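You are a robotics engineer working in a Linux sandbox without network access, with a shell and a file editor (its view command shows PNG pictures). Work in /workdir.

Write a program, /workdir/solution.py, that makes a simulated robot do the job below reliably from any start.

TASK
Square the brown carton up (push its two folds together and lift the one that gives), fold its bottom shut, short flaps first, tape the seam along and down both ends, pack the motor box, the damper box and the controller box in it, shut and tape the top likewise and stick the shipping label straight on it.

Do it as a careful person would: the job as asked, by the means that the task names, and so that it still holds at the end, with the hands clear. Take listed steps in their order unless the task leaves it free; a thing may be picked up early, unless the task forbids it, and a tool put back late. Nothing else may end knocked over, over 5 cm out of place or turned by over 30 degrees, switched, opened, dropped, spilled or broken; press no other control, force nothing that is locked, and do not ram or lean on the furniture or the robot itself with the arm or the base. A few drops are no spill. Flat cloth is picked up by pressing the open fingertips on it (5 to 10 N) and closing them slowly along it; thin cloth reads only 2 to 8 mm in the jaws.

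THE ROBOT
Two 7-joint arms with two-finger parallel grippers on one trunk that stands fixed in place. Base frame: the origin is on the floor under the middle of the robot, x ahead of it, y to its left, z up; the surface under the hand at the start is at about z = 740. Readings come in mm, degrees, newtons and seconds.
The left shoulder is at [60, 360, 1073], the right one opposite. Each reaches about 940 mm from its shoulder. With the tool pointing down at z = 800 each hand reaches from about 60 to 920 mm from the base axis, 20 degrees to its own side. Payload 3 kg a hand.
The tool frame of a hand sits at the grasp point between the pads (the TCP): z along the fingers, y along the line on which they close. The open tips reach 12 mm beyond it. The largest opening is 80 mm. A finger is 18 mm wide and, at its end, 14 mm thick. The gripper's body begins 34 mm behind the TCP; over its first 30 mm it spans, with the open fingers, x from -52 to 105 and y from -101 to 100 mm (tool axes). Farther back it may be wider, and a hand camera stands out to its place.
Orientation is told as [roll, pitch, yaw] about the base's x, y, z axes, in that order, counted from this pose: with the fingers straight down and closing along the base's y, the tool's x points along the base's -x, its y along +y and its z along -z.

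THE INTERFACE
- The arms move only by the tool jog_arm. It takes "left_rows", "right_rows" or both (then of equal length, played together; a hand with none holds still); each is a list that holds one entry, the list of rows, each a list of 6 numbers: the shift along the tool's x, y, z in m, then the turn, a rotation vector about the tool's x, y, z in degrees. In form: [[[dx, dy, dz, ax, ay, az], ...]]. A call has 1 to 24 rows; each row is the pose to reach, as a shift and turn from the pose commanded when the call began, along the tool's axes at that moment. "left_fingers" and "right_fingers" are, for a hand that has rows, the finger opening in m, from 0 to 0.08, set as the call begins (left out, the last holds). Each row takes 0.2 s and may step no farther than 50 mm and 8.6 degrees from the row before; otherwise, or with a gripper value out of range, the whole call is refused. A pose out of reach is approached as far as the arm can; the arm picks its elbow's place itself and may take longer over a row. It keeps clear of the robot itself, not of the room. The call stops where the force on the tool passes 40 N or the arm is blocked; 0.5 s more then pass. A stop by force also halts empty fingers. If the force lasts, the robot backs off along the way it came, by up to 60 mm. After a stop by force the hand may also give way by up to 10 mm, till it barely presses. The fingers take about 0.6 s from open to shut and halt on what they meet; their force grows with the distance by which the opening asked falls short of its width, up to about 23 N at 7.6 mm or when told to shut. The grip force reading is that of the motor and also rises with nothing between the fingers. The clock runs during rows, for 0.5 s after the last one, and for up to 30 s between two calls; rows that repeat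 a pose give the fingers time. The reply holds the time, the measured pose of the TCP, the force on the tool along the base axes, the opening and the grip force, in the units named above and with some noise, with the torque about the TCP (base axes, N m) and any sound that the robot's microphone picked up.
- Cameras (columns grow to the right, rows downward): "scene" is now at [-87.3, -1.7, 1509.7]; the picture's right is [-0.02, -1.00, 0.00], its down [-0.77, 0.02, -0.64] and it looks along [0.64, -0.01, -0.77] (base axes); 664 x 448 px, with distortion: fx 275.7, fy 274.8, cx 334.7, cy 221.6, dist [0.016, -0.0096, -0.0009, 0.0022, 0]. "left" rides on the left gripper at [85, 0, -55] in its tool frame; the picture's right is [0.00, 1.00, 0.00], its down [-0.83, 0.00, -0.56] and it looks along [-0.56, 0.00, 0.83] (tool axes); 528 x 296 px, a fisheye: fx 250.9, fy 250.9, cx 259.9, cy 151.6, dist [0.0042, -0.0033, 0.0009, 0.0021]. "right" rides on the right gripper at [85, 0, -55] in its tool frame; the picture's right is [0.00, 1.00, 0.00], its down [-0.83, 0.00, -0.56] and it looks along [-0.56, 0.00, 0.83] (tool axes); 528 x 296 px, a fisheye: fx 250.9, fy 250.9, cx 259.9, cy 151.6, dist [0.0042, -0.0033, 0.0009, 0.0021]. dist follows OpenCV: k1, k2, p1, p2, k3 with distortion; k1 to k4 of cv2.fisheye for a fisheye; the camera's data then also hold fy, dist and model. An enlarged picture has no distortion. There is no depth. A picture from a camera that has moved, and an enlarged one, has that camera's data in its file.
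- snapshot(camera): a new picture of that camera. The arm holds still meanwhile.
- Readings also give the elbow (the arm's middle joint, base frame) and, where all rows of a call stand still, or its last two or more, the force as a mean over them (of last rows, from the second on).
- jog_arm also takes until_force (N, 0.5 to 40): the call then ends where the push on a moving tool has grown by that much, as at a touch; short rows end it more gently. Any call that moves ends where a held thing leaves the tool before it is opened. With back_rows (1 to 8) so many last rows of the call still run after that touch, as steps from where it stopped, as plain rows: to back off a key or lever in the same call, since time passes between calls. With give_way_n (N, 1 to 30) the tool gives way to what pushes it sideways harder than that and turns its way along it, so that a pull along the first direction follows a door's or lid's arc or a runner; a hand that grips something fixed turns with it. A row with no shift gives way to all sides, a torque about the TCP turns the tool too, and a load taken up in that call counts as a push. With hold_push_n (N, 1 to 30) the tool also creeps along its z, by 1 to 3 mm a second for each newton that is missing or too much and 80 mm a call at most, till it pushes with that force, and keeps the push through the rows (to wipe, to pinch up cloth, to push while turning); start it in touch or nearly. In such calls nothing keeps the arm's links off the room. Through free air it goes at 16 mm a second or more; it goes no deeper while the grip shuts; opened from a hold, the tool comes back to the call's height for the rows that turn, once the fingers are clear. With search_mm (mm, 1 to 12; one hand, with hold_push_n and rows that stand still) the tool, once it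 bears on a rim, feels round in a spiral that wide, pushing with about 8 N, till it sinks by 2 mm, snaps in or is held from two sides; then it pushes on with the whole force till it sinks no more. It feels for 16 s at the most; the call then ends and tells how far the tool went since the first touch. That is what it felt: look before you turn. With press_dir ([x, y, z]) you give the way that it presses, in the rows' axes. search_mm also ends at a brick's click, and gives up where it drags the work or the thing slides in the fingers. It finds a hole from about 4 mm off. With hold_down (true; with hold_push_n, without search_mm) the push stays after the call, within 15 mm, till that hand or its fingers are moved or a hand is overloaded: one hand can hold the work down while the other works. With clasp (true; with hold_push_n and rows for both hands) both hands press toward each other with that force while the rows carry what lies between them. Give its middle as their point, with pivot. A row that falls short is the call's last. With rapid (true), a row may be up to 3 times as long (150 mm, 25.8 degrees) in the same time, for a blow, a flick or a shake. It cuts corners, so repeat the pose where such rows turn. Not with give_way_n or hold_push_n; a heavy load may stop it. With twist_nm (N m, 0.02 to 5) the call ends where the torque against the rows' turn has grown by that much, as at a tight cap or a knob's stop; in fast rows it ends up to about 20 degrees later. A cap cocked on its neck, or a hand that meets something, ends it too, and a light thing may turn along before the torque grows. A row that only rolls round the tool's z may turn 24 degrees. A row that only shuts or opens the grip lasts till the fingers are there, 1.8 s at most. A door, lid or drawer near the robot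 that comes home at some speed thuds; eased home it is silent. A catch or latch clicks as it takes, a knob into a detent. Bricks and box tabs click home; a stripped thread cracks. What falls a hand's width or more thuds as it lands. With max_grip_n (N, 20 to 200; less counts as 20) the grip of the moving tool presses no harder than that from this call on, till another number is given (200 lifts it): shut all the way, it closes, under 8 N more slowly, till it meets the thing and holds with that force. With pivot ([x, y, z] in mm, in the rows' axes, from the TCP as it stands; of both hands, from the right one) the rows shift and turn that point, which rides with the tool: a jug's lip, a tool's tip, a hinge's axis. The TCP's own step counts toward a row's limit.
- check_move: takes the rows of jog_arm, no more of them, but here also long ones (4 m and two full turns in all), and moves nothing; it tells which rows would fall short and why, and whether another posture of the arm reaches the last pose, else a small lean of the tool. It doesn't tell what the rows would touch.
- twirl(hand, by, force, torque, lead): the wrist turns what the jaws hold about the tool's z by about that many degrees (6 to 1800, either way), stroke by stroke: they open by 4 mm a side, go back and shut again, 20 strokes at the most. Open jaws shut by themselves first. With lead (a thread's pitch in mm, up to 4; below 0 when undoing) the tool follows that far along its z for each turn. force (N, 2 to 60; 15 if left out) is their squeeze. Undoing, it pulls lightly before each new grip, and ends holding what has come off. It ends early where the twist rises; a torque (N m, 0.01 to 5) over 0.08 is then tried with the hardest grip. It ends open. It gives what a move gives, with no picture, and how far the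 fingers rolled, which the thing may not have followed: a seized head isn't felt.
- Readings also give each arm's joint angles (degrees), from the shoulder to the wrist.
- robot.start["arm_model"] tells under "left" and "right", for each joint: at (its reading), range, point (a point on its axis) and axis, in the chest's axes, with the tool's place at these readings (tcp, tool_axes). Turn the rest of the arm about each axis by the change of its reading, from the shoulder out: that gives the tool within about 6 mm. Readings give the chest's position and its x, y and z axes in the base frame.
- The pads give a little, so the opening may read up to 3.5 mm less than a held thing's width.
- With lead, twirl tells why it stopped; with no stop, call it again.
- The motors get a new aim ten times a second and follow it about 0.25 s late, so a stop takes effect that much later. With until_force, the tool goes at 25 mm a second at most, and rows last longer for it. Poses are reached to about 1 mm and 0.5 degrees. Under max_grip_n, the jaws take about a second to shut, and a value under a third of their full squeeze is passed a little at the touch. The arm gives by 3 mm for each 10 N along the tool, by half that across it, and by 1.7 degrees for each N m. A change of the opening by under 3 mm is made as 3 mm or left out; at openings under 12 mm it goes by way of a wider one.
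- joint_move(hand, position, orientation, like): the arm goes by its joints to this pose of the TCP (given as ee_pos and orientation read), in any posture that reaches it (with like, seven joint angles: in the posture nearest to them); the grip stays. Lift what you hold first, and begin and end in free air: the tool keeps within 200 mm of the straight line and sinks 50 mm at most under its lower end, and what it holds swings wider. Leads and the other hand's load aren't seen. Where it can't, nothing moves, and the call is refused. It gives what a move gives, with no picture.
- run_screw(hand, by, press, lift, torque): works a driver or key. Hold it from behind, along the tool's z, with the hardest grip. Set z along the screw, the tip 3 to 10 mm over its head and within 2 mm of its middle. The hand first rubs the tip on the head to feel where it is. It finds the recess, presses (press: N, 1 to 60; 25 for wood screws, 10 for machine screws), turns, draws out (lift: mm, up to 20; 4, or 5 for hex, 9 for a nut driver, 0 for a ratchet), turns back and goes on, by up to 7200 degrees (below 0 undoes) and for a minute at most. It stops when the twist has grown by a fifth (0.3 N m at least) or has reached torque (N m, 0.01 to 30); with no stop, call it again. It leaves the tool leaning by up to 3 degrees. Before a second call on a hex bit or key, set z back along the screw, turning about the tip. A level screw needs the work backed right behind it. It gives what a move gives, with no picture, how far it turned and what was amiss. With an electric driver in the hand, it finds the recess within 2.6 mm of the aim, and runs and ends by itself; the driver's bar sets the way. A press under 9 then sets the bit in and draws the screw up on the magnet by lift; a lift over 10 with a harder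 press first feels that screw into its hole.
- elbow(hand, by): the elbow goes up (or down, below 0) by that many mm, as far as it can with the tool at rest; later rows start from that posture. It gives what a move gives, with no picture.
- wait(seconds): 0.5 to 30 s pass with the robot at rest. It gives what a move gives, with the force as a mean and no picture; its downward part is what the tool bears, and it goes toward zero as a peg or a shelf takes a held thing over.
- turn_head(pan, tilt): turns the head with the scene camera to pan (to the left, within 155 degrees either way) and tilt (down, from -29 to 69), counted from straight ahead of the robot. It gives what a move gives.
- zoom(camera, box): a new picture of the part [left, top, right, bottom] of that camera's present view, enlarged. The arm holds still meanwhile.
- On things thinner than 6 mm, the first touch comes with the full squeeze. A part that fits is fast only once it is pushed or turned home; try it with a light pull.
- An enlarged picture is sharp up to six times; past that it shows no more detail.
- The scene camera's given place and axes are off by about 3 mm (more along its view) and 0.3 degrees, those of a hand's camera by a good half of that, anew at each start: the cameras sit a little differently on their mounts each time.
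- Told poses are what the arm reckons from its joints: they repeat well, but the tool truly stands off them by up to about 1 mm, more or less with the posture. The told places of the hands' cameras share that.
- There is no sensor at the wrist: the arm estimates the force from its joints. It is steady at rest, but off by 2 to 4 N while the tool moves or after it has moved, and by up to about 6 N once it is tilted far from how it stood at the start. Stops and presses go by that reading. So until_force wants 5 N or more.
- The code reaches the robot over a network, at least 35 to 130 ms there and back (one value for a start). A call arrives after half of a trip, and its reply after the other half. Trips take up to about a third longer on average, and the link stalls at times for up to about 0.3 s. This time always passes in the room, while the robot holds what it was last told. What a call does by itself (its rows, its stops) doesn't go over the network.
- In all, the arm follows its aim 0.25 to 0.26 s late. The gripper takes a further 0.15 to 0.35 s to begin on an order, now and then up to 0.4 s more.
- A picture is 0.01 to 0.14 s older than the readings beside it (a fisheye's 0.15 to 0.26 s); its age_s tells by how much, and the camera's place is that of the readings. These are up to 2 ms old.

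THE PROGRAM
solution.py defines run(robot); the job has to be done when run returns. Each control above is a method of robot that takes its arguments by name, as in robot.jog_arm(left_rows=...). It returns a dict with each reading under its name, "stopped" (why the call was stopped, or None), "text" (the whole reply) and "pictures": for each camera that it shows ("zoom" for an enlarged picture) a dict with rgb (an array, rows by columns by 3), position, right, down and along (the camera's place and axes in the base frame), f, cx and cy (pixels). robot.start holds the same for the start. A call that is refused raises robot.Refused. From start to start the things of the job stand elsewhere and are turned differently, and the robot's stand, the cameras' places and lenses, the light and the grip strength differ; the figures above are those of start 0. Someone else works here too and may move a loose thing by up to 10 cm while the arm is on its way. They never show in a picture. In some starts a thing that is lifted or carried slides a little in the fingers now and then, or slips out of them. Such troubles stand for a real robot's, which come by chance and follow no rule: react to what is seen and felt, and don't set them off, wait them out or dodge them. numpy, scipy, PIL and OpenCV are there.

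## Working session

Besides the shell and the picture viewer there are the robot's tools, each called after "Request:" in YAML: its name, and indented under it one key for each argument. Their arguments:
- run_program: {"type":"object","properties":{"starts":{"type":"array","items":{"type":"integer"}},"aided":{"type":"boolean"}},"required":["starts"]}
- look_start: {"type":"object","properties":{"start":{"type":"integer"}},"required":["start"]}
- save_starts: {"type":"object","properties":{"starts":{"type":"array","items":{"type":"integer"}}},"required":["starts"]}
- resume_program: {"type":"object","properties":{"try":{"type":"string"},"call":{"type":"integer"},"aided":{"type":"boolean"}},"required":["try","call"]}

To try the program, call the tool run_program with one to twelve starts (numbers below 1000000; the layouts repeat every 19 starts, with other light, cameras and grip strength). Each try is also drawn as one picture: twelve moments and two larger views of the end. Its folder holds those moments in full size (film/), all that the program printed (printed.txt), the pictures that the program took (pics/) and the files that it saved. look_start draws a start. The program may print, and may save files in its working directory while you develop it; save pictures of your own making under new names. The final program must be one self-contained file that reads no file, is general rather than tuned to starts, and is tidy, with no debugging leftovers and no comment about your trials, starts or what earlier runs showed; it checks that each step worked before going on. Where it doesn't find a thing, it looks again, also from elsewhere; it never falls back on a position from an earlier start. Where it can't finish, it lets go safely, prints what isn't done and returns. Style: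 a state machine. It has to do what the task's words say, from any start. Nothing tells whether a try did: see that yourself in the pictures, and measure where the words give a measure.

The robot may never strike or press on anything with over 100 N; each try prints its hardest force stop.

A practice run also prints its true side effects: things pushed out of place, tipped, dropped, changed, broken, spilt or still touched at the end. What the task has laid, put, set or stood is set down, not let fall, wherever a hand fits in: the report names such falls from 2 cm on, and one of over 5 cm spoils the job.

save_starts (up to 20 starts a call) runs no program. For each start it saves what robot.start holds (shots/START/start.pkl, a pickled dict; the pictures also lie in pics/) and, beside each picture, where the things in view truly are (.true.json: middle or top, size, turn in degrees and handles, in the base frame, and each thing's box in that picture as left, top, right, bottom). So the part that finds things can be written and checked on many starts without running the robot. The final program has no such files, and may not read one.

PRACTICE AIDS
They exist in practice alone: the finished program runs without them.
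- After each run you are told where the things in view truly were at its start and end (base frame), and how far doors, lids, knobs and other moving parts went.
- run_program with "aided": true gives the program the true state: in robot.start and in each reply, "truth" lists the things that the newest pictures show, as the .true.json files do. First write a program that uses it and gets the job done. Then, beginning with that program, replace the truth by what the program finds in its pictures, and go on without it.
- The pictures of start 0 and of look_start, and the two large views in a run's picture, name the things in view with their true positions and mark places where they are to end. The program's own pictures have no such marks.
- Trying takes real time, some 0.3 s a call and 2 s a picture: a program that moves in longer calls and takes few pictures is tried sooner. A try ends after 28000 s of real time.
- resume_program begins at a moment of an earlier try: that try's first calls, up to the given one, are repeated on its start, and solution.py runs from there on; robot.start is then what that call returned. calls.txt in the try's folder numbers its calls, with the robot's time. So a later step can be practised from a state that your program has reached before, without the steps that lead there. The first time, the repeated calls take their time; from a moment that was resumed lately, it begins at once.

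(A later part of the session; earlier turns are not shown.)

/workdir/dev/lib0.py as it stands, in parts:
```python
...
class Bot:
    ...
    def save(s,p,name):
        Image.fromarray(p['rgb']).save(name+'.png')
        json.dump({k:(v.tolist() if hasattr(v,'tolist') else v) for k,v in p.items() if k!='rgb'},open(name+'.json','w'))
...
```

Request:
run_program:
  starts: [129,130,131,132,135,136,138,142,144,152]

```text
start 129: the program ran to its end; ended at 1036 s after 466 calls; force stops 0; side effects: none; picture: runs/112_start129/film.png
truly, at the start (base frame, mm): brown carton middle [723.0, -158.0, 742.0], turned -93.0 degrees; motor box middle [499.0, -25.0, 765.0], turned -103.0 degrees; brown carton inside top [678.0, -156.0, 818.0], turned -93.0 degrees; damper box middle [505.0, 152.0, 757.0], turned 55.0 degrees; controller box middle [609.0, 59.0, 755.0], turned -87.0 degrees; shipping label middle [767.0, 56.0, 815.0], turned -85.0 degrees; landing cloth middle [595.0, 289.0, 760.0], its own corners [[621.0, 389.0, 741.0], [656.0, 310.0, 756.0], [626.0, 238.0, 782.0], [478.0, 326.0, 741.0]], 23% lying open; brown carton back bottom flap middle [627.0, -303.0, 751.0], turned to 0.0 degrees (shut 90.0, open 0.0); label feeder middle [793.0, 58.0, 777.0], turned -85.0 degrees; brown carton front bottom flap middle [634.0, -154.0, 742.0], turned to 0.0 degrees (shut 90.0, open 0.0); brown carton back wall middle [716.0, -307.0, 751.0], turned to 178.0 degrees (shut 90.0, open 0.0); brown carton left bottom flap middle [639.0, -119.0, 748.0], turned to 0.0 degrees (shut 90.0, open 0.0); brown carton left wall middle [724.0, -123.0, 748.0], turned to 2.0 degrees (shut 90.0, open 0.0); red tape gun middle [660.0, -573.0, 769.0], turned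 11.0 degrees
truly, at the end (base frame, mm): brown carton middle [621.0, -288.0, 792.0], turned -150.0 degrees; motor box middle [561.0, -187.0, 768.0], turned -60.0 degrees; brown carton inside top [583.0, -221.0, 748.0], turned -150.0 degrees; damper box middle [593.0, -243.0, 761.0], turned -151.0 degrees; controller box middle [570.0, -203.0, 808.0], turned 120.0 degrees; shipping label middle [559.0, -194.0, 845.0], turned 121.0 degrees; brown carton right top flap middle [516.0, -258.0, 838.0], turned to 91.7 degrees (shut 90.0, open 0.0); lens filter tin middle [545.0, 625.0, 761.0], turned -90.0 degrees; brown carton right wall middle [483.0, -278.0, 792.0], turned to 87.5 degrees (shut 90.0, open 0.0); spare motor middle [545.0, 530.0, 763.0], turned -90.0 degrees; spare battery middle [545.0, 720.0, 762.0], turned -90.0 degrees; brown carton front top flap middle [602.0, -254.0, 843.0], turned to 90.3 degrees (shut 90.0, open 0.0); brown carton back top flap middle [558.0, -191.0, 843.0], turned to 90.3 degrees (shut 90.0, open 0.0); red tape gun middle [661.0, -571.0, 769.0], turned 10.0 degrees; wind meter middle [650.0, 578.0, 760.0], turned -90.0 degrees; spare battery middle [650.0, 673.0, 762.0], turned -90.0 degrees
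truly, parts that move: brown carton back bottom flap turns from 90 (shut) to 0 (open) degrees: 0 at the start, -2.1 to 90.4 on the way, 90 at the end; brown carton front bottom flap turns from 90 (shut) to 0 (open) degrees: 0 at the start, 0 to 90.3 on the way, 90 at the end; brown carton back wall turns from 90 (shut) to 0 (open) degrees: 178 at the start, 45 to 178 on the way, 92.5 at the end; brown carton left bottom flap turns from 90 (shut) to 0 (open) degrees: 0 at the start, 0 to 153.2 on the way, 89.7 at the end; brown carton left wall turns from 90 (shut) to 0 (open) degrees: 2 at the start, 2 to 135 on the way, 87.5 at the end; brown carton right bottom flap turns from 90 (shut) to 0 (open) degrees: -0 at the start, -0 to 160.9 on the way, 91.3 at the end; brown carton back top flap turns from 90 (shut) to 0 (open) degrees: 0 at the start, -79.2 to 90.4 on the way, 90.3 at the end; brown carton left top flap turns from 90 (shut) to 0 (open) degrees: 0 at the start, 0 to 159 on the way, 93.1 at the end
All done.

start 130: the program ran to its end; ended at 1141 s after 511 calls; force stops 0; side effects: none; picture: runs/112_start130/film.png
truly, at the start (base frame, mm): brown carton middle [524.0, -113.0, 742.0], turned -83.0 degrees; motor box middle [469.0, 102.0, 765.0], turned -122.0 degrees; brown carton inside top [480.0, -119.0, 818.0], turned -83.0 degrees; damper box middle [526.0, 216.0, 757.0], turned 89.0 degrees; controller box middle [573.0, 78.0, 755.0], turned -49.0 degrees; shipping label middle [703.0, 40.0, 815.0], turned -99.0 degrees; brown carton back top flap middle [632.0, -250.0, 751.0], turned to 0.0 degrees (shut 90.0, open 0.0); brown carton back wall middle [543.0, -262.0, 751.0], turned to 178.0 degrees (shut 90.0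, open 0.0); brown carton front top flap middle [612.0, -102.0, 742.0], turned to 0.0 degrees (shut 90.0, open 0.0); brown carton back bottom flap middle [455.0, -273.0, 751.0], turned to 0.0 degrees (shut 90.0, open 0.0); brown carton left top flap middle [604.0, -67.0, 748.0], turned to 0.0 degrees (shut 90.0, open 0.0); brown carton left wall middle [520.0, -78.0, 748.0], turned to 2.0 degrees (shut 90.0, open 0.0); brown carton front bottom flap middle [436.0, -125.0, 742.0], turned to 0.0 degrees (shut 90.0, open 0.0); brown carton left bottom flap middle [435.0, -89.0, 748.0], turned to 0.0 degrees (shut 90.0, open 0.0); landing cloth middle [545.0, 339.0, 760.0], its own corners [[571.0, 439.0, 741.0], [606.0, 360.0, 756.0], [576.0, 288.0, 782.0], [428.0, 376.0, 741.0]], 23% lying open; label feeder middle [728.0, 36.0, 777.0], turned -99.0 degrees
truly, at the end (base frame, mm): brown carton middle [597.0, -261.0, 792.0], turned -145.0 degrees; motor box middle [524.0, -164.0, 768.0], turned -145.0 degrees; brown carton inside top [553.0, -199.0, 748.0], turned -145.0 degrees; damper box middle [564.0, -220.0, 761.0], turned -145.0 degrees; controller box middle [535.0, -179.0, 808.0], turned -55.0 degrees; shipping label middle [527.0, -174.0, 845.0], turned 124.0 degrees; spare motor middle [495.0, 580.0, 763.0], turned -90.0 degrees; lens filter tin middle [495.0, 675.0, 761.0], turned -90.0 degrees; brown carton right top flap middle [489.0, -242.0, 838.0], turned to 91.4 degrees (shut 90.0, open 0.0); red tape gun middle [592.0, -527.0, 769.0], turned 19.0 degrees; brown carton right wall middle [459.0, -265.0, 792.0], turned to 87.5 degrees (shut 90.0, open 0.0); spare battery middle [495.0, 770.0, 762.0], turned -90.0 degrees; brown carton front top flap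 middle [575.0, -230.0, 843.0], turned to 90.3 degrees (shut 90.0, open 0.0); wind meter middle [600.0, 628.0, 760.0], turned -90.0 degrees; spare battery middle [600.0, 723.0, 762.0], turned -90.0 degrees; brown carton back top flap middle [526.0, -171.0, 843.0], turned to 90.3 degrees (shut 90.0, open 0.0)
truly, parts that move: brown carton back top flap turns from 90 (shut) to 0 (open) degrees: 0 at the start, -80.3 to 90.4 on the way, 90.3 at the end; brown carton back wall turns from 90 (shut) to 0 (open) degrees: 178 at the start, 45 to 178 on the way, 92.5 at the end; brown carton front top flap turns from 90 (shut) to 0 (open) degrees: 0 at the start, -80.9 to 90.5 on the way, 90.3 at the end; brown carton back bottom flap turns from 90 (shut) to 0 (open) degrees: 0 at the start, -2.2 to 90.3 on the way, 90 at the end; brown carton left top flap turns from 90 (shut) to 0 (open) degrees: 0 at the start, 0 to 161.1 on the way, 94.4 at the end; brown carton left wall turns from 90 (shut) to 0 (open) degrees: 2 at the start, 2 to 135 on the way, 87.5 at the end; brown carton front bottom flap turns from 90 (shut) to 0 (open) degrees: 0 at the start, 0 to 90.4 on the way, 90 at the end; brown carton left bottom flap turns from 90 (shut) to 0 (open) degrees: 0 at the start, 0 to 161.3 on the way, 91.3 at the end
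clear_table: stopped in row 4 (right hand): the held thing left the tool; the commanded pose is now the measured one
pack: stopped in row 7 (right hand): the held thing left the tool; the commanded pose is now the measured one
pack: stopped in row 7 (right hand): the held thing left the tool; the commanded pose is now the measured one
All done.

start 131: the program ran to its end; ended at 1118 s after 490 calls; force stops 0; side effects: none; picture: runs/112_start131/film.png
truly, at the start (base frame, mm): brown carton middle [465.0, -240.0, 742.0], turned -90.0 degrees; motor box middle [637.0, -131.0, 765.0], turned -54.0 degrees; brown carton inside top [420.0, -240.0, 818.0], turned -90.0 degrees; damper box middle [384.0, 66.0, 757.0], turned -169.0 degrees; controller box middle [460.0, -72.0, 755.0], turned 76.0 degrees; shipping label middle [590.0, 5.0, 815.0], turned -90.0 degrees; brown carton back wall middle [465.0, -390.0, 751.0], turned to 178.0 degrees (shut 90.0, open 0.0); brown carton back bottom flap middle [376.0, -390.0, 751.0], turned to 0.0 degrees (shut 90.0, open 0.0); brown carton left wall middle [465.0, -205.0, 748.0], turned to 2.0 degrees (shut 90.0, open 0.0); brown carton front bottom flap middle [376.0, -240.0, 742.0], turned to 0.0 degrees (shut 90.0, open 0.0); brown carton left bottom flap middle [380.0, -205.0, 748.0], turned to 0.0 degrees (shut 90.0, open 0.0); label feeder middle [616.0, 5.0, 777.0], turned -90.0 degrees; brown carton back top flap middle [554.0, -390.0, 751.0], turned to 0.0 degrees (shut 90.0, open 0.0); brown carton front top flap middle [554.0, -240.0, 742.0], turned to 0.0 degrees (shut 90.0, open 0.0); brown carton left top flap middle [550.0, -205.0, 748.0], turned to 0.0 degrees (shut 90.0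, open 0.0); outgoing parcel middle [845.0, 45.0, 775.0], turned -86.0 degrees
truly, at the end (base frame, mm): brown carton middle [568.0, -347.0, 792.0], turned -151.0 degrees; motor box middle [507.0, -243.0, 768.0], turned 120.0 degrees; brown carton inside top [531.0, -280.0, 748.0], turned -151.0 degrees; damper box middle [538.0, -299.0, 761.0], turned 30.0 degrees; controller box middle [516.0, -259.0, 808.0], turned -60.0 degrees; shipping label middle [510.0, -248.0, 845.0], turned 119.0 degrees; brown carton right top flap middle [463.0, -316.0, 838.0], turned to 91.1 degrees (shut 90.0, open 0.0); brown carton front top flap middle [549.0, -313.0, 843.0], turned to 90.1 degrees (shut 90.0, open 0.0); lens filter tin middle [395.0, 575.0, 761.0], turned -90.0 degrees; spare battery middle [395.0, 670.0, 762.0], turned -90.0 degrees; brown carton right wall middle [430.0, -336.0, 792.0], turned to 87.5 degrees (shut 90.0, open 0.0); spare battery middle [500.0, 623.0, 762.0], turned -90.0 degrees; brown carton back top flap middle [506.0, -249.0, 843.0], turned to 90.3 degrees (shut 90.0, open 0.0); spare motor middle [395.0, 480.0, 763.0], turned -90.0 degrees; wind meter middle [500.0, 528.0, 760.0], turned -90.0 degrees; red tape gun middle [507.0, -625.0, 769.0], turned 7.0 degrees
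truly, parts that move: brown carton back wall turns from 90 (shut) to 0 (open) degrees: 178 at the start, 45 to 178 on the way, 92.5 at the end; brown carton back bottom flap turns from 90 (shut) to 0 (open) degrees: 0 at the start, -2.1 to 90.4 on the way, 90 at the end; brown carton left wall turns from 90 (shut) to 0 (open) degrees: 2 at the start, 2 to 135 on the way, 87.5 at the end; brown carton front bottom flap turns from 90 (shut) to 0 (open) degrees: 0 at the start, 0 to 90.3 on the way, 90 at the end; brown carton left bottom flap turns from 90 (shut) to 0 (open) degrees: 0 at the start, 0 to 158.3 on the way, 89.7 at the end; brown carton back top flap turns from 90 (shut) to 0 (open) degrees: 0 at the start, -79.7 to 90.4 on the way, 90.3 at the end; brown carton front top flap turns from 90 (shut) to 0 (open) degrees: 0 at the start, -80.5 to 90.3 on the way, 90.1 at the end; brown carton left top flap turns from 90 (shut) to 0 (open) degrees: 0 at the start, 0 to 161.4 on the way, 94.6 at the end
All done.

start 132: the program ran to its end; ended at 1148 s after 476 calls; force stops 0; side effects: none; picture: runs/112_start132/film.png
truly, at the start (base frame, mm): brown carton middle [523.0, -67.0, 742.0], turned -86.0 degrees; motor box middle [333.0, 97.0, 765.0], turned 139.0 degrees; brown carton inside top [479.0, -71.0, 818.0], turned -86.0 degrees; damper box middle [363.0, 200.0, 757.0], turned 145.0 degrees; controller box middle [476.0, 135.0, 755.0], turned -130.0 degrees; shipping label middle [619.0, 131.0, 815.0], turned -54.0 degrees; brown carton back top flap middle [623.0, -210.0, 751.0], turned to 0.0 degrees (shut 90.0, open 0.0); brown carton back wall middle [534.0, -217.0, 751.0], turned to 178.0 degrees (shut 90.0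, open 0.0); carton leaflet middle [792.0, -168.0, 873.0], turned -92.0 degrees; brown carton front top flap middle [612.0, -61.0, 742.0], turned to 0.0 degrees (shut 90.0, open 0.0); brown carton back bottom flap middle [446.0, -223.0, 751.0], turned to 0.0 degrees (shut 90.0, open 0.0); brown carton left top flap middle [605.0, -26.0, 748.0], turned to 0.0 degrees (shut 90.0, open 0.0); brown carton left wall middle [520.0, -32.0, 748.0], turned to 2.0 degrees (shut 90.0, open 0.0); label feeder middle [640.0, 147.0, 777.0], turned -54.0 degrees; brown carton front bottom flap middle [435.0, -74.0, 742.0], turned to 0.0 degrees (shut 90.0, open 0.0); brown carton left bottom flap middle [436.0, -39.0, 748.0], turned to 0.0 degrees (shut 90.0, open 0.0)
truly, at the end (base frame, mm): brown carton middle [555.0, -182.0, 792.0], turned -145.0 degrees; motor box middle [484.0, -90.0, 768.0], turned 124.0 degrees; brown carton inside top [511.0, -119.0, 748.0], turned -145.0 degrees; damper box middle [523.0, -145.0, 761.0], turned 34.0 degrees; controller box middle [494.0, -104.0, 808.0], turned 125.0 degrees; shipping label middle [483.0, -100.0, 845.0], turned 125.0 degrees; spare motor middle [395.0, 630.0, 763.0], turned -90.0 degrees; red tape gun middle [510.0, -465.0, 769.0], turned 24.0 degrees; lens filter tin middle [395.0, 725.0, 761.0], turned -90.0 degrees; wind meter middle [500.0, 678.0, 760.0], turned -90.0 degrees; spare battery middle [500.0, 773.0, 762.0], turned -90.0 degrees; spare battery middle [395.0, 820.0, 762.0], turned -90.0 degrees; landing cloth middle [445.0, 389.0, 760.0], its own corners [[471.0, 489.0, 741.0], [506.0, 410.0, 756.0], [476.0, 338.0, 782.0], [328.0, 426.0, 741.0]], 23% lying open; brown carton right top flap middle [447.0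, -162.0, 837.0], turned to 93.0 degrees (shut 90.0, open 0.0)
truly, parts that move: brown carton back top flap turns from 90 (shut) to 0 (open) degrees: 0 at the start, -79.6 to 90.4 on the way, 90.4 at the end; brown carton back wall turns from 90 (shut) to 0 (open) degrees: 178 at the start, 45 to 178 on the way, 92.5 at the end; brown carton front top flap turns from 90 (shut) to 0 (open) degrees: 0 at the start, -80.7 to 90.4 on the way, 90.2 at the end; brown carton back bottom flap turns from 90 (shut) to 0 (open) degrees: 0 at the start, -2.4 to 90.3 on the way, 90 at the end; brown carton left top flap turns from 90 (shut) to 0 (open) degrees: 0 at the start, 0 to 157.2 on the way, 92 at the end; brown carton left wall turns from 90 (shut) to 0 (open) degrees: 2 at the start, 2 to 135 on the way, 87.5 at the end; brown carton front bottom flap turns from 90 (shut) to 0 (open) degrees: 0 at the start, 0 to 90.3 on the way, 90 at the end; brown carton left bottom flap turns from 90 (shut) to 0 (open) degrees: 0 at the start, 0 to 163.5 on the way, 92.6 at the end
clear_table: stopped in row 5 (right hand): the held thing left the tool; the commanded pose is now the measured one
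All done.

start 135: the program ran to its end; ended at 983 s after 427 calls; force stops 0; side effects: none; picture: runs/112_start135/film.png
truly, at the start (base frame, mm): brown carton middle [423.0, -189.0, 742.0], turned -91.0 degrees; motor box middle [383.0, -15.0, 765.0], turned -86.0 degrees; brown carton inside top [379.0, -188.0, 818.0], turned -91.0 degrees; damper box middle [543.0, -23.0, 757.0], turned 125.0 degrees; controller box middle [412.0, 149.0, 755.0], turned 49.0 degrees; shipping label middle [595.0, 102.0, 815.0], turned -96.0 degrees; brown carton back top flap middle [509.0, -340.0, 751.0], turned to 0.0 degrees (shut 90.0, open 0.0); label feeder middle [621.0, 100.0, 777.0], turned -96.0 degrees; brown carton back wall middle [420.0, -338.0, 751.0], turned to 178.0 degrees (shut 90.0, open 0.0); brown carton front top flap middle [512.0, -190.0, 742.0], turned to 0.0 degrees (shut 90.0, open 0.0); brown carton left top flap middle [509.0, -155.0, 748.0], turned to 0.0 degrees (shut 90.0, open 0.0); red tape gun middle [518.0, -567.0, 769.0], turned 5.0 degrees; carton leaflet middle [839.0, -235.0, 873.0], turned -94.0 degrees; brown carton left wall middle [424.0, -153.0, 748.0], turned to 2.0 degrees (shut 90.0, open 0.0); brown carton back bottom flap middle [332.0, -337.0, 751.0], turned to 0.0 degrees (shut 90.0, open 0.0); landing cloth middle [445.0, 289.0, 760.0], its own corners [[471.0, 389.0, 741.0], [506.0, 309.0, 756.0], [476.0, 238.0, 782.0], [328.0, 325.0, 741.0]], 23% lying open
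truly, at the end (base frame, mm): brown carton middle [590.0, -287.0, 792.0], turned -150.0 degrees; motor box middle [528.0, -186.0, 768.0], turned 120.0 degrees; brown carton inside top [552.0, -220.0, 748.0], turned -150.0 degrees; damper box middle [562.0, -243.0, 761.0], turned 30.0 degrees; controller box middle [536.0, -199.0, 808.0], turned 120.0 degrees; shipping label middle [531.0, -193.0, 845.0], turned 119.0 degrees; lens filter tin middle [395.0, 625.0, 761.0], turned -90.0 degrees; spare motor middle [395.0, 530.0, 763.0], turned -90.0 degrees; red tape gun middle [522.0, -565.0, 769.0], turned 5.0 degrees; brown carton right top flap middle [485.0, -257.0, 837.0], turned to 92.6 degrees (shut 90.0, open 0.0); spare battery middle [395.0, 720.0, 762.0], turned -90.0 degrees; wind meter middle [500.0, 578.0, 760.0], turned -90.0 degrees; spare battery middle [500.0, 673.0, 762.0], turned -90.0 degrees; brown carton front top flap middle [571.0, -254.0, 843.0], turned to 90.2 degrees (shut 90.0, open 0.0); brown carton right wall middle [452.0, -277.0, 792.0], turned to 87.5 degrees (shut 90.0, open 0.0); brown carton back top flap middle [527.0, -190.0, 843.0], turned to 90.4 degrees (shut 90.0, open 0.0)
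truly, parts that move: brown carton back top flap turns from 90 (shut) to 0 (open) degrees: 0 at the start, -80.1 to 90.4 on the way, 90.4 at the end; brown carton back wall turns from 90 (shut) to 0 (open) degrees: 178 at the start, 45 to 178 on the way, 92.5 at the end; brown carton front top flap turns from 90 (shut) to 0 (open) degrees: 0 at the start, -79.9 to 90.4 on the way, 90.2 at the end; brown carton left top flap turns from 90 (shut) to 0 (open) degrees: 0 at the start, 0 to 157.5 on the way, 92.3 at the end; brown carton left wall turns from 90 (shut) to 0 (open) degrees: 2 at the start, 2 to 135 on the way, 87.5 at the end; brown carton back bottom flap turns from 90 (shut) to 0 (open) degrees: 0 at the start, -2.1 to 90.4 on the way, 90 at the end; brown carton front bottom flap turns from 90 (shut) to 0 (open) degrees: 0 at the start, 0 to 90.4 on the way, 90 at the end; brown carton left bottom flap turns from 90 (shut) to 0 (open) degrees: 0 at the start, 0 to 156.6 on the way, 89.7 at the end
All done.

start 136: the program ran to its end; ended at 958 s after 424 calls; force stops 0; side effects: none; picture: runs/112_start136/film.png
truly, at the start (base frame, mm): brown carton middle [587.0, -268.0, 742.0], turned -88.0 degrees; motor box middle [621.0, 96.0, 765.0], turned 25.0 degrees; brown carton inside top [543.0, -269.0, 818.0], turned -88.0 degrees; damper box middle [525.0, 32.0, 757.0], turned 79.0 degrees; controller box middle [577.0, -67.0, 755.0], turned 75.0 degrees; shipping label middle [754.0, 33.0, 815.0], turned -80.0 degrees; brown carton back bottom flap middle [503.0, -420.0, 751.0], turned to 0.0 degrees (shut 90.0, open 0.0); brown carton front bottom flap middle [499.0, -270.0, 742.0], turned to 0.0 degrees (shut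 90.0, open 0.0); brown carton left bottom flap middle [501.0, -235.0, 748.0], turned to 0.0 degrees (shut 90.0, open 0.0); brown carton back wall middle [591.0, -418.0, 751.0], turned to 178.0 degrees (shut 90.0, open 0.0); brown carton left wall middle [586.0, -233.0, 748.0], turned to 2.0 degrees (shut 90.0, open 0.0); brown carton back top flap middle [680.0, -415.0, 751.0], turned to 0.0 degrees (shut 90.0, open 0.0); brown carton front top flap middle [676.0, -266.0, 742.0], turned to 0.0 degrees (shut 90.0, open 0.0); brown carton left top flap middle [671.0, -231.0, 748.0], turned to 0.0 degrees (shut 90.0, open 0.0); landing cloth middle [595.0, 239.0, 760.0], its own corners [[621.0, 339.0, 741.0], [656.0, 259.0, 756.0], [626.0, 188.0, 782.0], [478.0, 275.0, 741.0]], 23% lying open
truly, at the end (base frame, mm): brown carton middle [630.0, -350.0, 792.0], turned -160.0 degrees; motor box middle [582.0, -239.0, 768.0], turned -160.0 degrees; brown carton inside top [605.0, -278.0, 748.0], turned -160.0 degrees; damper box middle [604.0, -303.0, 761.0], turned -161.0 degrees; controller box middle [588.0, -256.0, 808.0], turned -70.0 degrees; shipping label middle [577.0, -250.0, 845.0], turned 110.0 degrees; brown carton right top flap middle [532.0, -303.0, 838.0], turned to 91.8 degrees (shut 90.0, open 0.0); brown carton right wall middle [496.0, -317.0, 792.0], turned to 87.5 degrees (shut 90.0, open 0.0); brown carton front top flap middle [618.0, -314.0, 843.0], turned to 90.2 degrees (shut 90.0, open 0.0); lens filter tin middle [545.0, 575.0, 761.0], turned -90.0 degrees; spare battery middle [545.0, 670.0, 762.0], turned -90.0 degrees; brown carton back top flap middle [586.0, -244.0, 843.0], turned to 90.3 degrees (shut 90.0, open 0.0); spare motor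 middle [545.0, 480.0, 763.0], turned -90.0 degrees; spare battery middle [650.0, 623.0, 762.0], turned -90.0 degrees; brown carton left top flap middle [672.0, -256.0, 838.0], turned to 91.8 degrees (shut 90.0, open 0.0)
truly, parts that move: brown carton back bottom flap turns from 90 (shut) to 0 (open) degrees: 0 at the start, -2.1 to 90.4 on the way, 90 at the end; brown carton front bottom flap turns from 90 (shut) to 0 (open) degrees: 0 at the start, 0 to 90.4 on the way, 90 at the end; brown carton left bottom flap turns from 90 (shut) to 0 (open) degrees: 0 at the start, 0 to 159.8 on the way, 90.3 at the end; brown carton back wall turns from 90 (shut) to 0 (open) degrees: 178 at the start, 45 to 178 on the way, 92.5 at the end; brown carton left wall turns from 90 (shut) to 0 (open) degrees: 2 at the start, 2 to 135 on the way, 87.5 at the end; brown carton back top flap turns from 90 (shut) to 0 (open) degrees: 0 at the start, -79.4 to 90.4 on the way, 90.3 at the end; brown carton front top flap turns from 90 (shut) to 0 (open) degrees: 0 at the start, -80.6 to 90.4 on the way, 90.2 at the end; brown carton left top flap turns from 90 (shut) to 0 (open) degrees: 0 at the start, 0 to 156.8 on the way, 91.8 at the end
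All done.

start 138: the program ran to its end; ended at 428 s after 172 calls; force stops 0; side effects: none; picture: runs/112_start138/film.png
truly, at the start (base frame, mm): brown carton middle [605.0, -264.0, 742.0], turned -85.0 degrees; motor box middle [489.0, -48.0, 765.0], turned 121.0 degrees; brown carton inside top [561.0, -268.0, 818.0], turned -85.0 degrees; damper box middle [478.0, 47.0, 757.0], turned 40.0 degrees; controller box middle [583.0, 98.0, 755.0], turned 84.0 degrees; shipping label middle [697.0, -33.0, 815.0], turned -106.0 degrees; label feeder middle [723.0, -40.0, 777.0], turned -106.0 degrees; brown carton back bottom flap middle [529.0, -421.0, 751.0], turned to 0.0 degrees (shut 90.0, open 0.0); brown carton back wall middle [618.0, -414.0, 751.0], turned to 178.0 degrees (shut 90.0, open 0.0); brown carton front bottom flap middle [517.0, -272.0, 742.0], turned to 0.0 degrees (shut 90.0, open 0.0); brown carton back top flap middle [706.0, -406.0, 751.0], turned to 0.0 degrees (shut 90.0, open 0.0); brown carton left bottom flap middle [518.0, -236.0, 748.0], turned to 0.0 degrees (shut 90.0, open 0.0); brown carton left wall middle [603.0, -229.0, 748.0], turned to 2.0 degrees (shut 90.0, open 0.0); outgoing parcel middle [945.0, 45.0, 775.0], turned -86.0 degrees; landing cloth middle [545.0, 239.0, 760.0], its own corners [[571.0, 339.0, 741.0], [606.0, 260.0, 756.0], [576.0, 188.0, 782.0], [428.0, 276.0, 741.0]], 23% lying open; brown carton front top flap middle [694.0, -257.0, 742.0], turned to 0.0 degrees (shut 90.0, open 0.0)
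truly, at the end (base frame, mm): brown carton middle [531.0, -186.0, 742.0], turned -92.0 degrees; motor box middle [800.0, -410.0, 765.0], turned 0.0 degrees; brown carton inside top [486.0, -185.0, 818.0], turned -92.0 degrees; damper box middle [460.0, -578.0, 757.0], turned 45.0 degrees; controller box middle [583.0, 98.0, 755.0], turned 84.0 degrees; shipping label middle [698.0, -33.0, 815.0], turned -106.0 degrees; lens filter tin middle [495.0, 575.0, 761.0], turned -90.0 degrees; spare battery middle [495.0, 670.0, 762.0], turned -90.0 degrees; spare motor middle [495.0, 480.0, 763.0], turned -90.0 degrees; brown carton right bottom flap middle [438.0, -368.0, 744.0], turned to -0.0 degrees (shut 90.0, open 0.0); brown carton back bottom flap middle [436.0, -332.0, 751.0], turned to 0.0 degrees (shut 90.0, open 0.0); brown carton right wall middle [523.0, -372.0, 744.0], turned to 2.0 degrees (shut 90.0, open 0.0); brown carton back wall middle [524.0, -336.0, 751.0], turned to 178.0 degrees (shut 90.0, open 0.0); spare battery middle [600.0, 623.0, 762.0], turned -90.0 degrees; wind meter middle [600.0, 528.0, 760.0], turned -90.0 degrees; red tape gun middle [603.0, -654.0, 769.0], turned 11.0 degrees
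truly, parts that move: brown carton back bottom flap turns from 90 (shut) to 0 (open) degrees: 0 at the start, 0 to 0 on the way, 0 at the end; brown carton back wall turns from 90 (shut) to 0 (open) degrees: 178 at the start, 178 to 178 on the way, 178 at the end; brown carton front bottom flap turns from 90 (shut) to 0 (open) degrees: 0 at the start, 0 to 0 on the way, 0 at the end; brown carton back top flap turns from 90 (shut) to 0 (open) degrees: 0 at the start, 0 to 0 on the way, 0 at the end; brown carton left bottom flap turns from 90 (shut) to 0 (open) degrees: 0 at the start, 0 to 0.3 on the way, 0.3 at the end; brown carton left wall turns from 90 (shut) to 0 (open) degrees: 2 at the start, 2 to 2 on the way, 2 at the end; brown carton front top flap turns from 90 (shut) to 0 (open) degrees: 0 at the start, 0 to 0.2 on the way, 0.2 at the end; brown carton right bottom flap turns from 90 (shut) to 0 (open) degrees: -0 at the start, -0 to -0 on the way, -0 at the end
Not done: square the carton, fold the bottom shut, tape the bottom, turn the carton upright, pack the motor box, pack the damper box, pack the controller box, fold the top shut, tape the top, stick the label on

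start 142: the program ran to its end; ended at 1170 s after 500 calls; force stops 0; side effects: none; picture: runs/112_start142/film.png
truly, at the start (base frame, mm): brown carton middle [638.0, -94.0, 742.0], turned -77.0 degrees; motor box middle [510.0, 65.0, 765.0], turned 148.0 degrees; brown carton inside top [594.0, -104.0, 818.0], turned -77.0 degrees; damper box middle [456.0, 223.0, 757.0], turned -165.0 degrees; controller box middle [604.0, 165.0, 755.0], turned 85.0 degrees; shipping label middle [713.0, 154.0, 815.0], turned -97.0 degrees; brown carton back bottom flap middle [585.0, -260.0, 751.0], turned to 0.0 degrees (shut 90.0, open 0.0); red tape gun middle [596.0, -459.0, 769.0], turned 31.0 degrees; brown carton back wall middle [671.0, -240.0, 751.0], turned to 178.0 degrees (shut 90.0, open 0.0); brown carton back top flap middle [758.0, -220.0, 751.0], turned to 0.0 degrees (shut 90.0, open 0.0); landing cloth middle [545.0, 389.0, 760.0], its own corners [[571.0, 489.0, 741.0], [606.0, 410.0, 756.0], [576.0, 338.0, 782.0], [428.0, 426.0, 741.0]], 23% lying open; brown carton front bottom flap middle [551.0, -113.0, 742.0], turned to 0.0 degrees (shut 90.0, open 0.0); label feeder middle [738.0, 151.0, 777.0], turned -97.0 degrees; brown carton left bottom flap middle [547.0, -78.0, 748.0], turned to 0.0 degrees (shut 90.0, open 0.0); brown carton left wall middle [630.0, -59.0, 748.0], turned to 2.0 degrees (shut 90.0, open 0.0); brown carton front top flap middle [725.0, -74.0, 742.0], turned to 0.0 degrees (shut 90.0, open 0.0)
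truly, at the end (base frame, mm): brown carton middle [597.0, -163.0, 792.0], turned -145.0 degrees; motor box middle [528.0, -67.0, 768.0], turned -145.0 degrees; brown carton inside top [553.0, -100.0, 748.0], turned -145.0 degrees; damper box middle [566.0, -122.0, 761.0], turned -145.0 degrees; controller box middle [539.0, -84.0, 808.0], turned 125.0 degrees; shipping label middle [531.0, -76.0, 845.0], turned 125.0 degrees; spare motor middle [495.0, 630.0, 763.0], turned -90.0 degrees; lens filter tin middle [495.0, 725.0, 761.0], turned -90.0 degrees; red tape gun middle [600.0, -460.0, 769.0], turned 30.0 degrees; wind meter middle [600.0, 678.0, 760.0], turned -90.0 degrees; spare battery middle [495.0, 820.0, 762.0], turned -90.0 degrees; landing cloth middle [545.0, 389.0, 760.0], its own corners [[571.0, 489.0, 741.0], [606.0, 410.0, 756.0], [576.0, 338.0, 782.0], [428.0, 426.0, 741.0]], 23% lying open; spare battery middle [600.0, 773.0, 762.0], turned -90.0 degrees
truly, parts that move: brown carton back bottom flap turns from 90 (shut) to 0 (open) degrees: 0 at the start, -2.3 to 90.4 on the way, 90 at the end; brown carton back wall turns from 90 (shut) to 0 (open) degrees: 178 at the start, 45 to 178 on the way, 92.5 at the end; brown carton back top flap turns from 90 (shut) to 0 (open) degrees: 0 at the start, -80.1 to 90.4 on the way, 90.4 at the end; brown carton front bottom flap turns from 90 (shut) to 0 (open) degrees: 0 at the start, 0 to 90.4 on the way, 90 at the end; brown carton left bottom flap turns from 90 (shut) to 0 (open) degrees: 0 at the start, 0 to 159.7 on the way, 90.6 at the end; brown carton left wall turns from 90 (shut) to 0 (open) degrees: 2 at the start, 2 to 135 on the way, 87.5 at the end; brown carton front top flap turns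 from 90 (shut) to 0 (open) degrees: 0 at the start, -80.3 to 90.4 on the way, 90.2 at the end; brown carton left top flap turns from 90 (shut) to 0 (open) degrees: 0 at the start, 0 to 156.3 on the way, 91.6 at the end
clear_table: stopped in row 8 (left hand): the force on the tool changed by as much as was asked; the commanded pose now lies on the row's line, as far along as the tool got
pack: the motor box has moved
All done.

start 144: the program ran to its end; ended at 968 s after 434 calls; force stops 0; side effects: none; picture: runs/112_start144/film.png
truly, at the start (base frame, mm): brown carton middle [595.0, -273.0, 742.0], turned -94.0 degrees; motor box middle [498.0, 40.0, 765.0], turned 14.0 degrees; brown carton inside top [550.0, -269.0, 818.0], turned -94.0 degrees; damper box middle [607.0, 142.0, 757.0], turned -35.0 degrees; controller box middle [580.0, -63.0, 755.0], turned 157.0 degrees; shipping label middle [733.0, 71.0, 815.0], turned -83.0 degrees; brown carton back bottom flap middle [495.0, -415.0, 751.0], turned to 0.0 degrees (shut 90.0, open 0.0); brown carton back wall middle [583.0, -422.0, 751.0], turned to 178.0 degrees (shut 90.0, open 0.0); brown carton front bottom flap middle [506.0, -266.0, 742.0], turned to 0.0 degrees (shut 90.0, open 0.0); brown carton left bottom flap middle [513.0, -231.0, 748.0], turned to 0.0 degrees (shut 90.0, open 0.0); landing cloth middle [595.0, 289.0, 760.0], its own corners [[621.0, 389.0, 741.0], [656.0, 309.0, 756.0], [626.0, 238.0, 782.0], [478.0, 325.0, 741.0]], 23% lying open; brown carton left wall middle [597.0, -238.0, 748.0], turned to 2.0 degrees (shut 90.0, open 0.0); brown carton back top flap middle [672.0, -429.0, 751.0], turned to 0.0 degrees (shut 90.0, open 0.0); label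 feeder middle [759.0, 74.0, 777.0], turned -83.0 degrees; brown carton front top flap middle [683.0, -279.0, 742.0], turned to 0.0 degrees (shut 90.0, open 0.0); brown carton left top flap middle [682.0, -244.0, 748.0], turned to 0.0 degrees (shut 90.0, open 0.0)
truly, at the end (base frame, mm): brown carton middle [615.0, -331.0, 792.0], turned -155.0 degrees; motor box middle [564.0, -221.0, 768.0], turned -66.0 degrees; brown carton inside top [583.0, -261.0, 748.0], turned -155.0 degrees; damper box middle [591.0, -283.0, 761.0], turned -155.0 degrees; controller box middle [570.0, -237.0, 808.0], turned -66.0 degrees; shipping label middle [565.0, -229.0, 845.0], turned 114.0 degrees; brown carton right top flap middle [513.0, -292.0, 839.0], turned to 90.0 degrees (shut 90.0, open 0.0); brown carton right wall middle [479.0, -309.0, 792.0], turned to 87.5 degrees (shut 90.0, open 0.0); brown carton front top flap middle [599.0, -296.0, 843.0], turned to 90.2 degrees (shut 90.0, open 0.0); lens filter tin middle [545.0, 625.0, 761.0], turned -90.0 degrees; spare motor middle [545.0, 530.0, 763.0], turned -90.0 degrees; spare battery middle [545.0, 720.0, 762.0], turned -90.0 degrees; brown carton back top flap middle [561.0, -228.0, 843.0], turned to 90.3 degrees (shut 90.0, open 0.0); wind meter middle [650.0, 578.0, 760.0], turned -90.0 degrees; brown carton left top flap middle [648.0, -233.0, 836.0], turned to 94.1 degrees (shut 90.0, open 0.0); spare battery middle [650.0, 673.0, 762.0], turned -90.0 degrees
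truly, parts that move: brown carton back bottom flap turns from 90 (shut) to 0 (open) degrees: 0 at the start, -4.9 to 90.3 on the way, 90 at the end; brown carton back wall turns from 90 (shut) to 0 (open) degrees: 178 at the start, 45 to 178 on the way, 92.5 at the end; brown carton front bottom flap turns from 90 (shut) to 0 (open) degrees: 0 at the start, 0 to 90.4 on the way, 90 at the end; brown carton left bottom flap turns from 90 (shut) to 0 (open) degrees: 0 at the start, 0 to 160.4 on the way, 90.8 at the end; brown carton left wall turns from 90 (shut) to 0 (open) degrees: 2 at the start, 2 to 135 on the way, 87.5 at the end; brown carton back top flap turns from 90 (shut) to 0 (open) degrees: 0 at the start, -78.9 to 90.3 on the way, 90.3 at the end; brown carton front top flap turns from 90 (shut) to 0 (open) degrees: 0 at the start, -81.1 to 90.3 on the way, 90.2 at the end; brown carton left top flap turns from 90 (shut) to 0 (open) degrees: 0 at the start, 0 to 160.5 on the way, 94.1 at the end
All done.

start 152: the program ran to its end; ended at 1084 s after 457 calls; force stops 0; side effects: none; picture: runs/112_start152/film.png
truly, at the start (base frame, mm): brown carton middle [576.0, -64.0, 742.0], turned -103.0 degrees; motor box middle [430.0, 62.0, 765.0], turned 165.0 degrees; brown carton inside top [532.0, -54.0, 818.0], turned -103.0 degrees; damper box middle [417.0, 157.0, 757.0], turned -60.0 degrees; controller box middle [529.0, 243.0, 755.0], turned 60.0 degrees; shipping label middle [680.0, 152.0, 815.0], turned -53.0 degrees; brown carton back top flap middle [629.0, -230.0, 751.0], turned to 0.0 degrees (shut 90.0, open 0.0); brown carton back wall middle [543.0, -210.0, 751.0], turned to 178.0 degrees (shut 90.0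, open 0.0); brown carton back bottom flap middle [456.0, -191.0, 751.0], turned to 0.0 degrees (shut 90.0, open 0.0); brown carton front top flap middle [663.0, -84.0, 742.0], turned to 0.0 degrees (shut 90.0, open 0.0); carton leaflet middle [846.0, -156.0, 873.0], turned -85.0 degrees; brown carton left top flap middle [666.0, -48.0, 748.0], turned to 0.0 degrees (shut 90.0, open 0.0); brown carton left wall middle [584.0, -30.0, 748.0], turned to 2.0 degrees (shut 90.0, open 0.0); brown carton front bottom flap middle [489.0, -44.0, 742.0], turned to 0.0 degrees (shut 90.0, open 0.0); red tape gun middle [554.0, -462.0, 769.0], turned 14.0 degrees; landing cloth middle [495.0, 389.0, 760.0], its own corners [[521.0, 489.0, 741.0], [556.0, 409.0, 756.0], [526.0, 338.0, 782.0], [378.0, 425.0, 741.0]], 23% lying open
truly, at the end (base frame, mm): brown carton middle [588.0, -182.0, 792.0], turned -145.0 degrees; motor box middle [517.0, -86.0, 768.0], turned 125.0 degrees; brown carton inside top [544.0, -119.0, 748.0], turned -145.0 degrees; damper box middle [555.0, -140.0, 761.0], turned -145.0 degrees; controller box middle [527.0, -100.0, 808.0], turned 125.0 degrees; shipping label middle [517.0, -92.0, 845.0], turned 125.0 degrees; spare motor middle [445.0, 630.0, 763.0], turned -90.0 degrees; lens filter tin middle [445.0, 725.0, 761.0], turned -90.0 degrees; red tape gun middle [558.0, -463.0, 769.0], turned 14.0 degrees; wind meter middle [550.0, 678.0, 760.0], turned -90.0 degrees; spare battery middle [445.0, 820.0, 762.0], turned -90.0 degrees; spare battery middle [550.0, 773.0, 762.0], turned -90.0 degrees; landing cloth middle [495.0, 389.0, 760.0], its own corners [[521.0, 489.0, 741.0], [556.0, 409.0, 756.0], [526.0, 338.0, 782.0], [378.0, 425.0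, 741.0]], 23% lying open; brown carton right top flap middle [480.0, -162.0, 836.0], turned to 94.2 degrees (shut 90.0, open 0.0)
truly, parts that move: brown carton back top flap turns from 90 (shut) to 0 (open) degrees: 0 at the start, -80.7 to 90.4 on the way, 90.4 at the end; brown carton back wall turns from 90 (shut) to 0 (open) degrees: 178 at the start, 45 to 178 on the way, 92.5 at the end; brown carton back bottom flap turns from 90 (shut) to 0 (open) degrees: 0 at the start, -2.2 to 90.3 on the way, 90 at the end; brown carton front top flap turns from 90 (shut) to 0 (open) degrees: 0 at the start, -80.4 to 90.4 on the way, 90.2 at the end; brown carton left top flap turns from 90 (shut) to 0 (open) degrees: 0 at the start, 0 to 157.6 on the way, 92.4 at the end; brown carton left wall turns from 90 (shut) to 0 (open) degrees: 2 at the start, 2 to 135 on the way, 87.5 at the end; brown carton front bottom flap turns from 90 (shut) to 0 (open) degrees: 0 at the start, 0 to 90.3 on the way, 90 at the end; brown carton left bottom flap turns from 90 (shut) to 0 (open) degrees: 0 at the start, 0 to 164.5 on the way, 93.3 at the end
pack: stopped in row 6 (right hand): the held thing left the tool; the commanded pose is now the measured one
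All done.
```

```bash
cd /workdir; awk '{printf "%s:%s ", $1,substr($4,1,3)}' runs/112_start138/calls.txt; echo; python - <<'E'
from PIL import Image, ImageDraw
import glob
fs=sorted(glob.glob('runs/112_start138/pics/*_zoom.png')); print(len(fs)); fs=fs[:20]
W=320
im=Image.new('RGB',(W*5,300*4))
for i,f in enumerate(fs):
    a=Image.open(f); a.thumbnail((W,300)); im.paste(a,((i%5)*W,(i//5)*300)); ImageDraw.Draw(im).text(((i%5)*W+3,(i//5)*300+3),f.split('/')[-1],fill='yellow')
im.save('tmp/v.png')
E
sed -n 76,116p src/h_job.py; sed -n '/^def choose_sites/,/^def /p' src/f_plans.py
```

```text
1:joi 2:joi 3:zoo 4:joi 5:joi 6:zoo 7:zoo 8:joi 9:joi 10:zoo 11:joi 12:jog 13:zoo 14:jog 15:jog 16:jog 17:jog 18:jog 19:jog 20:jog 21:jog 22:jog 23:joi 24:jog 25:zoo 26:jog 27:jog 28:jog 29:jog 30:jog 31:jog 32:jog 33:jog 34:jog 35:joi 36:joi 37:zoo 38:zoo 39:joi 40:joi 41:jog 42:jog 43:jog 44:jog 45:jog 46:joi 47:joi 48:zoo 49:zoo 50:joi 51:joi 52:jog 53:jog 54:jog 55:jog 56:jog 57:joi 58:joi 59:zoo 60:zoo 61:joi 62:joi 63:jog 64:jog 65:jog 66:jog 67:jog 68:joi 69:joi 70:zoo 71:zoo 72:joi 73:joi 74:jog 75:jog 76:jog 77:jog 78:jog 79:joi 80:joi 81:zoo 82:zoo 83:joi 84:joi 85:jog 86:jog 87:jog 88:jog 89:jog 90:joi 91:joi 92:zoo 93:zoo 94:joi 95:joi 96:jog 97:jog 98:jog 99:jog 100:jog 101:joi 102:joi 103:zoo 104:zoo 105:joi 106:joi 107:jog 108:jog 109:jog 110:jog 111:jog 112:joi 113:joi 114:zoo 115:zoo 116:joi 117:joi 118:jog 119:jog 120:jog 121:jog 122:jog 123:joi 124:joi 125:zoo 126:zoo 127:joi 128:joi 129:jog 130:jog 131:jog 132:jog 133:jog 134:joi 135:joi 136:zoo 137:zoo 138:joi 139:joi 140:jog 141:jog 142:jog 143:jog 144:jog 145:joi 146:joi 147:zoo 148:zoo 149:joi 150:joi 151:jog 152:jog 153:jog 154:jog 155:jog 156:joi 157:joi 158:zoo 159:zoo 160:joi 161:joi 162:jog 163:jog 164:jog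 165:jog 166:jog 167:joi 168:joi 169:zoo 170:zoo 171:joi 172:joi 
32
    def stands_at(self, site):
        return self.carton.offset(site) < 18 and abs(self.carton.yaw - site.yaw) < 5

    def can_square(self):
        things = self.obstacles(*BOX_SIZES)
        return squaring_plan(self.carton).rating(things) > min(20, squaring_plan(self.squaring_site).rating(things) - 8)

    def loose_boxes(self):
        return [name for name in BOX_SIZES if f"pack the {name}" not in self.done]

    def boxes_in(self, room):
        return [name for name in BOX_SIZES if name in self.things and self.things[name].distance(room) < 12]

    def needed_room(self):
        return self.squaring_room() if self.carton.stance == LYING else self.working_room()

    def working_room(self):
        """The room near the table that taping, turning over and packing will take."""
        points = np.vstack([working_plan(self.taping_site).points(), hand_points(gun_grip(self.gun_home), 50)])
        return points[points[:, 2] < TABLE + 70]

    def squaring_room(self):
        """The room near the table that sliding the flat carton, squaring it and standing it up will take."""
        carton = self.carton
        site = carton if carton.shear > 20 or self.can_square() else self.squaring_site
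        standing = replace(site, stance=BOTTOM_UP, shear=90)
        points = [standing.toward(self.folding_site, share).points() for share in (0, 0.5, 1)]
        points += [carton.toward(site, share).points() for share in (0, 0.33, 0.67)]
        if "square the carton" in self.done or abs(carton.shear - 90) < 14:
            points += [hand_points(lifting_pose(carton, back)) for back in (0, 50)]
        else:
            points.append(squaring_plan(site).points())
        points = np.vstack(points)
        return points[points[:, 2] < TABLE + 70]

    def obstacles(self, *without):
        return [self.bench, *self.bumps] + [thing for name, thing in self.things.items() if name not in without]

    # ------------------------------------------------------------ getting there and away

    def safe_height(self):
def choose_sites(carton, bench, things):
    """Where to square the carton, where to tape it, and how to turn it for its short flaps."""
    options = [Carton(x, y, yaw, BOTTOM_UP) for x in np.arange(bench.front + 145, 680, 20)
               for y in range(-280, -60, 20) for yaw in range(10, 36, 5)]
    taping, taping_rating = choose(options, working_plan, things, lambda site: 0.02 * (site.y + 280))
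    folding, folding_rating = choose([replace(taping, yaw=yaw) for yaw in (-35, -45, -55, -65, -75)],
                                     folding_plan, things, lambda site: -0.1 * site.yaw)
    options = [replace(carton, x=x, y=y, yaw=yaw) for x in np.arange(bench.front + 100, 680, 20)
               for y in range(-320, 20, 20) for yaw in (-105, -95, -85, -75)]
    squaring, squaring_rating = choose(
        options + [carton], squaring_plan, things,
        lambda site: 0.02 * (site.y + 320) + 0.02 * site.offset(carton) + 0.2 * abs(site.yaw - carton.yaw)
        + 8 * (site is not carton))
    if min(taping_rating, folding_rating, squaring_rating) < -20:
        raise Trouble("there is no room to work on the table")
    return squaring, folding, taping


def choose_pressing(hand, way, things, spots):
```

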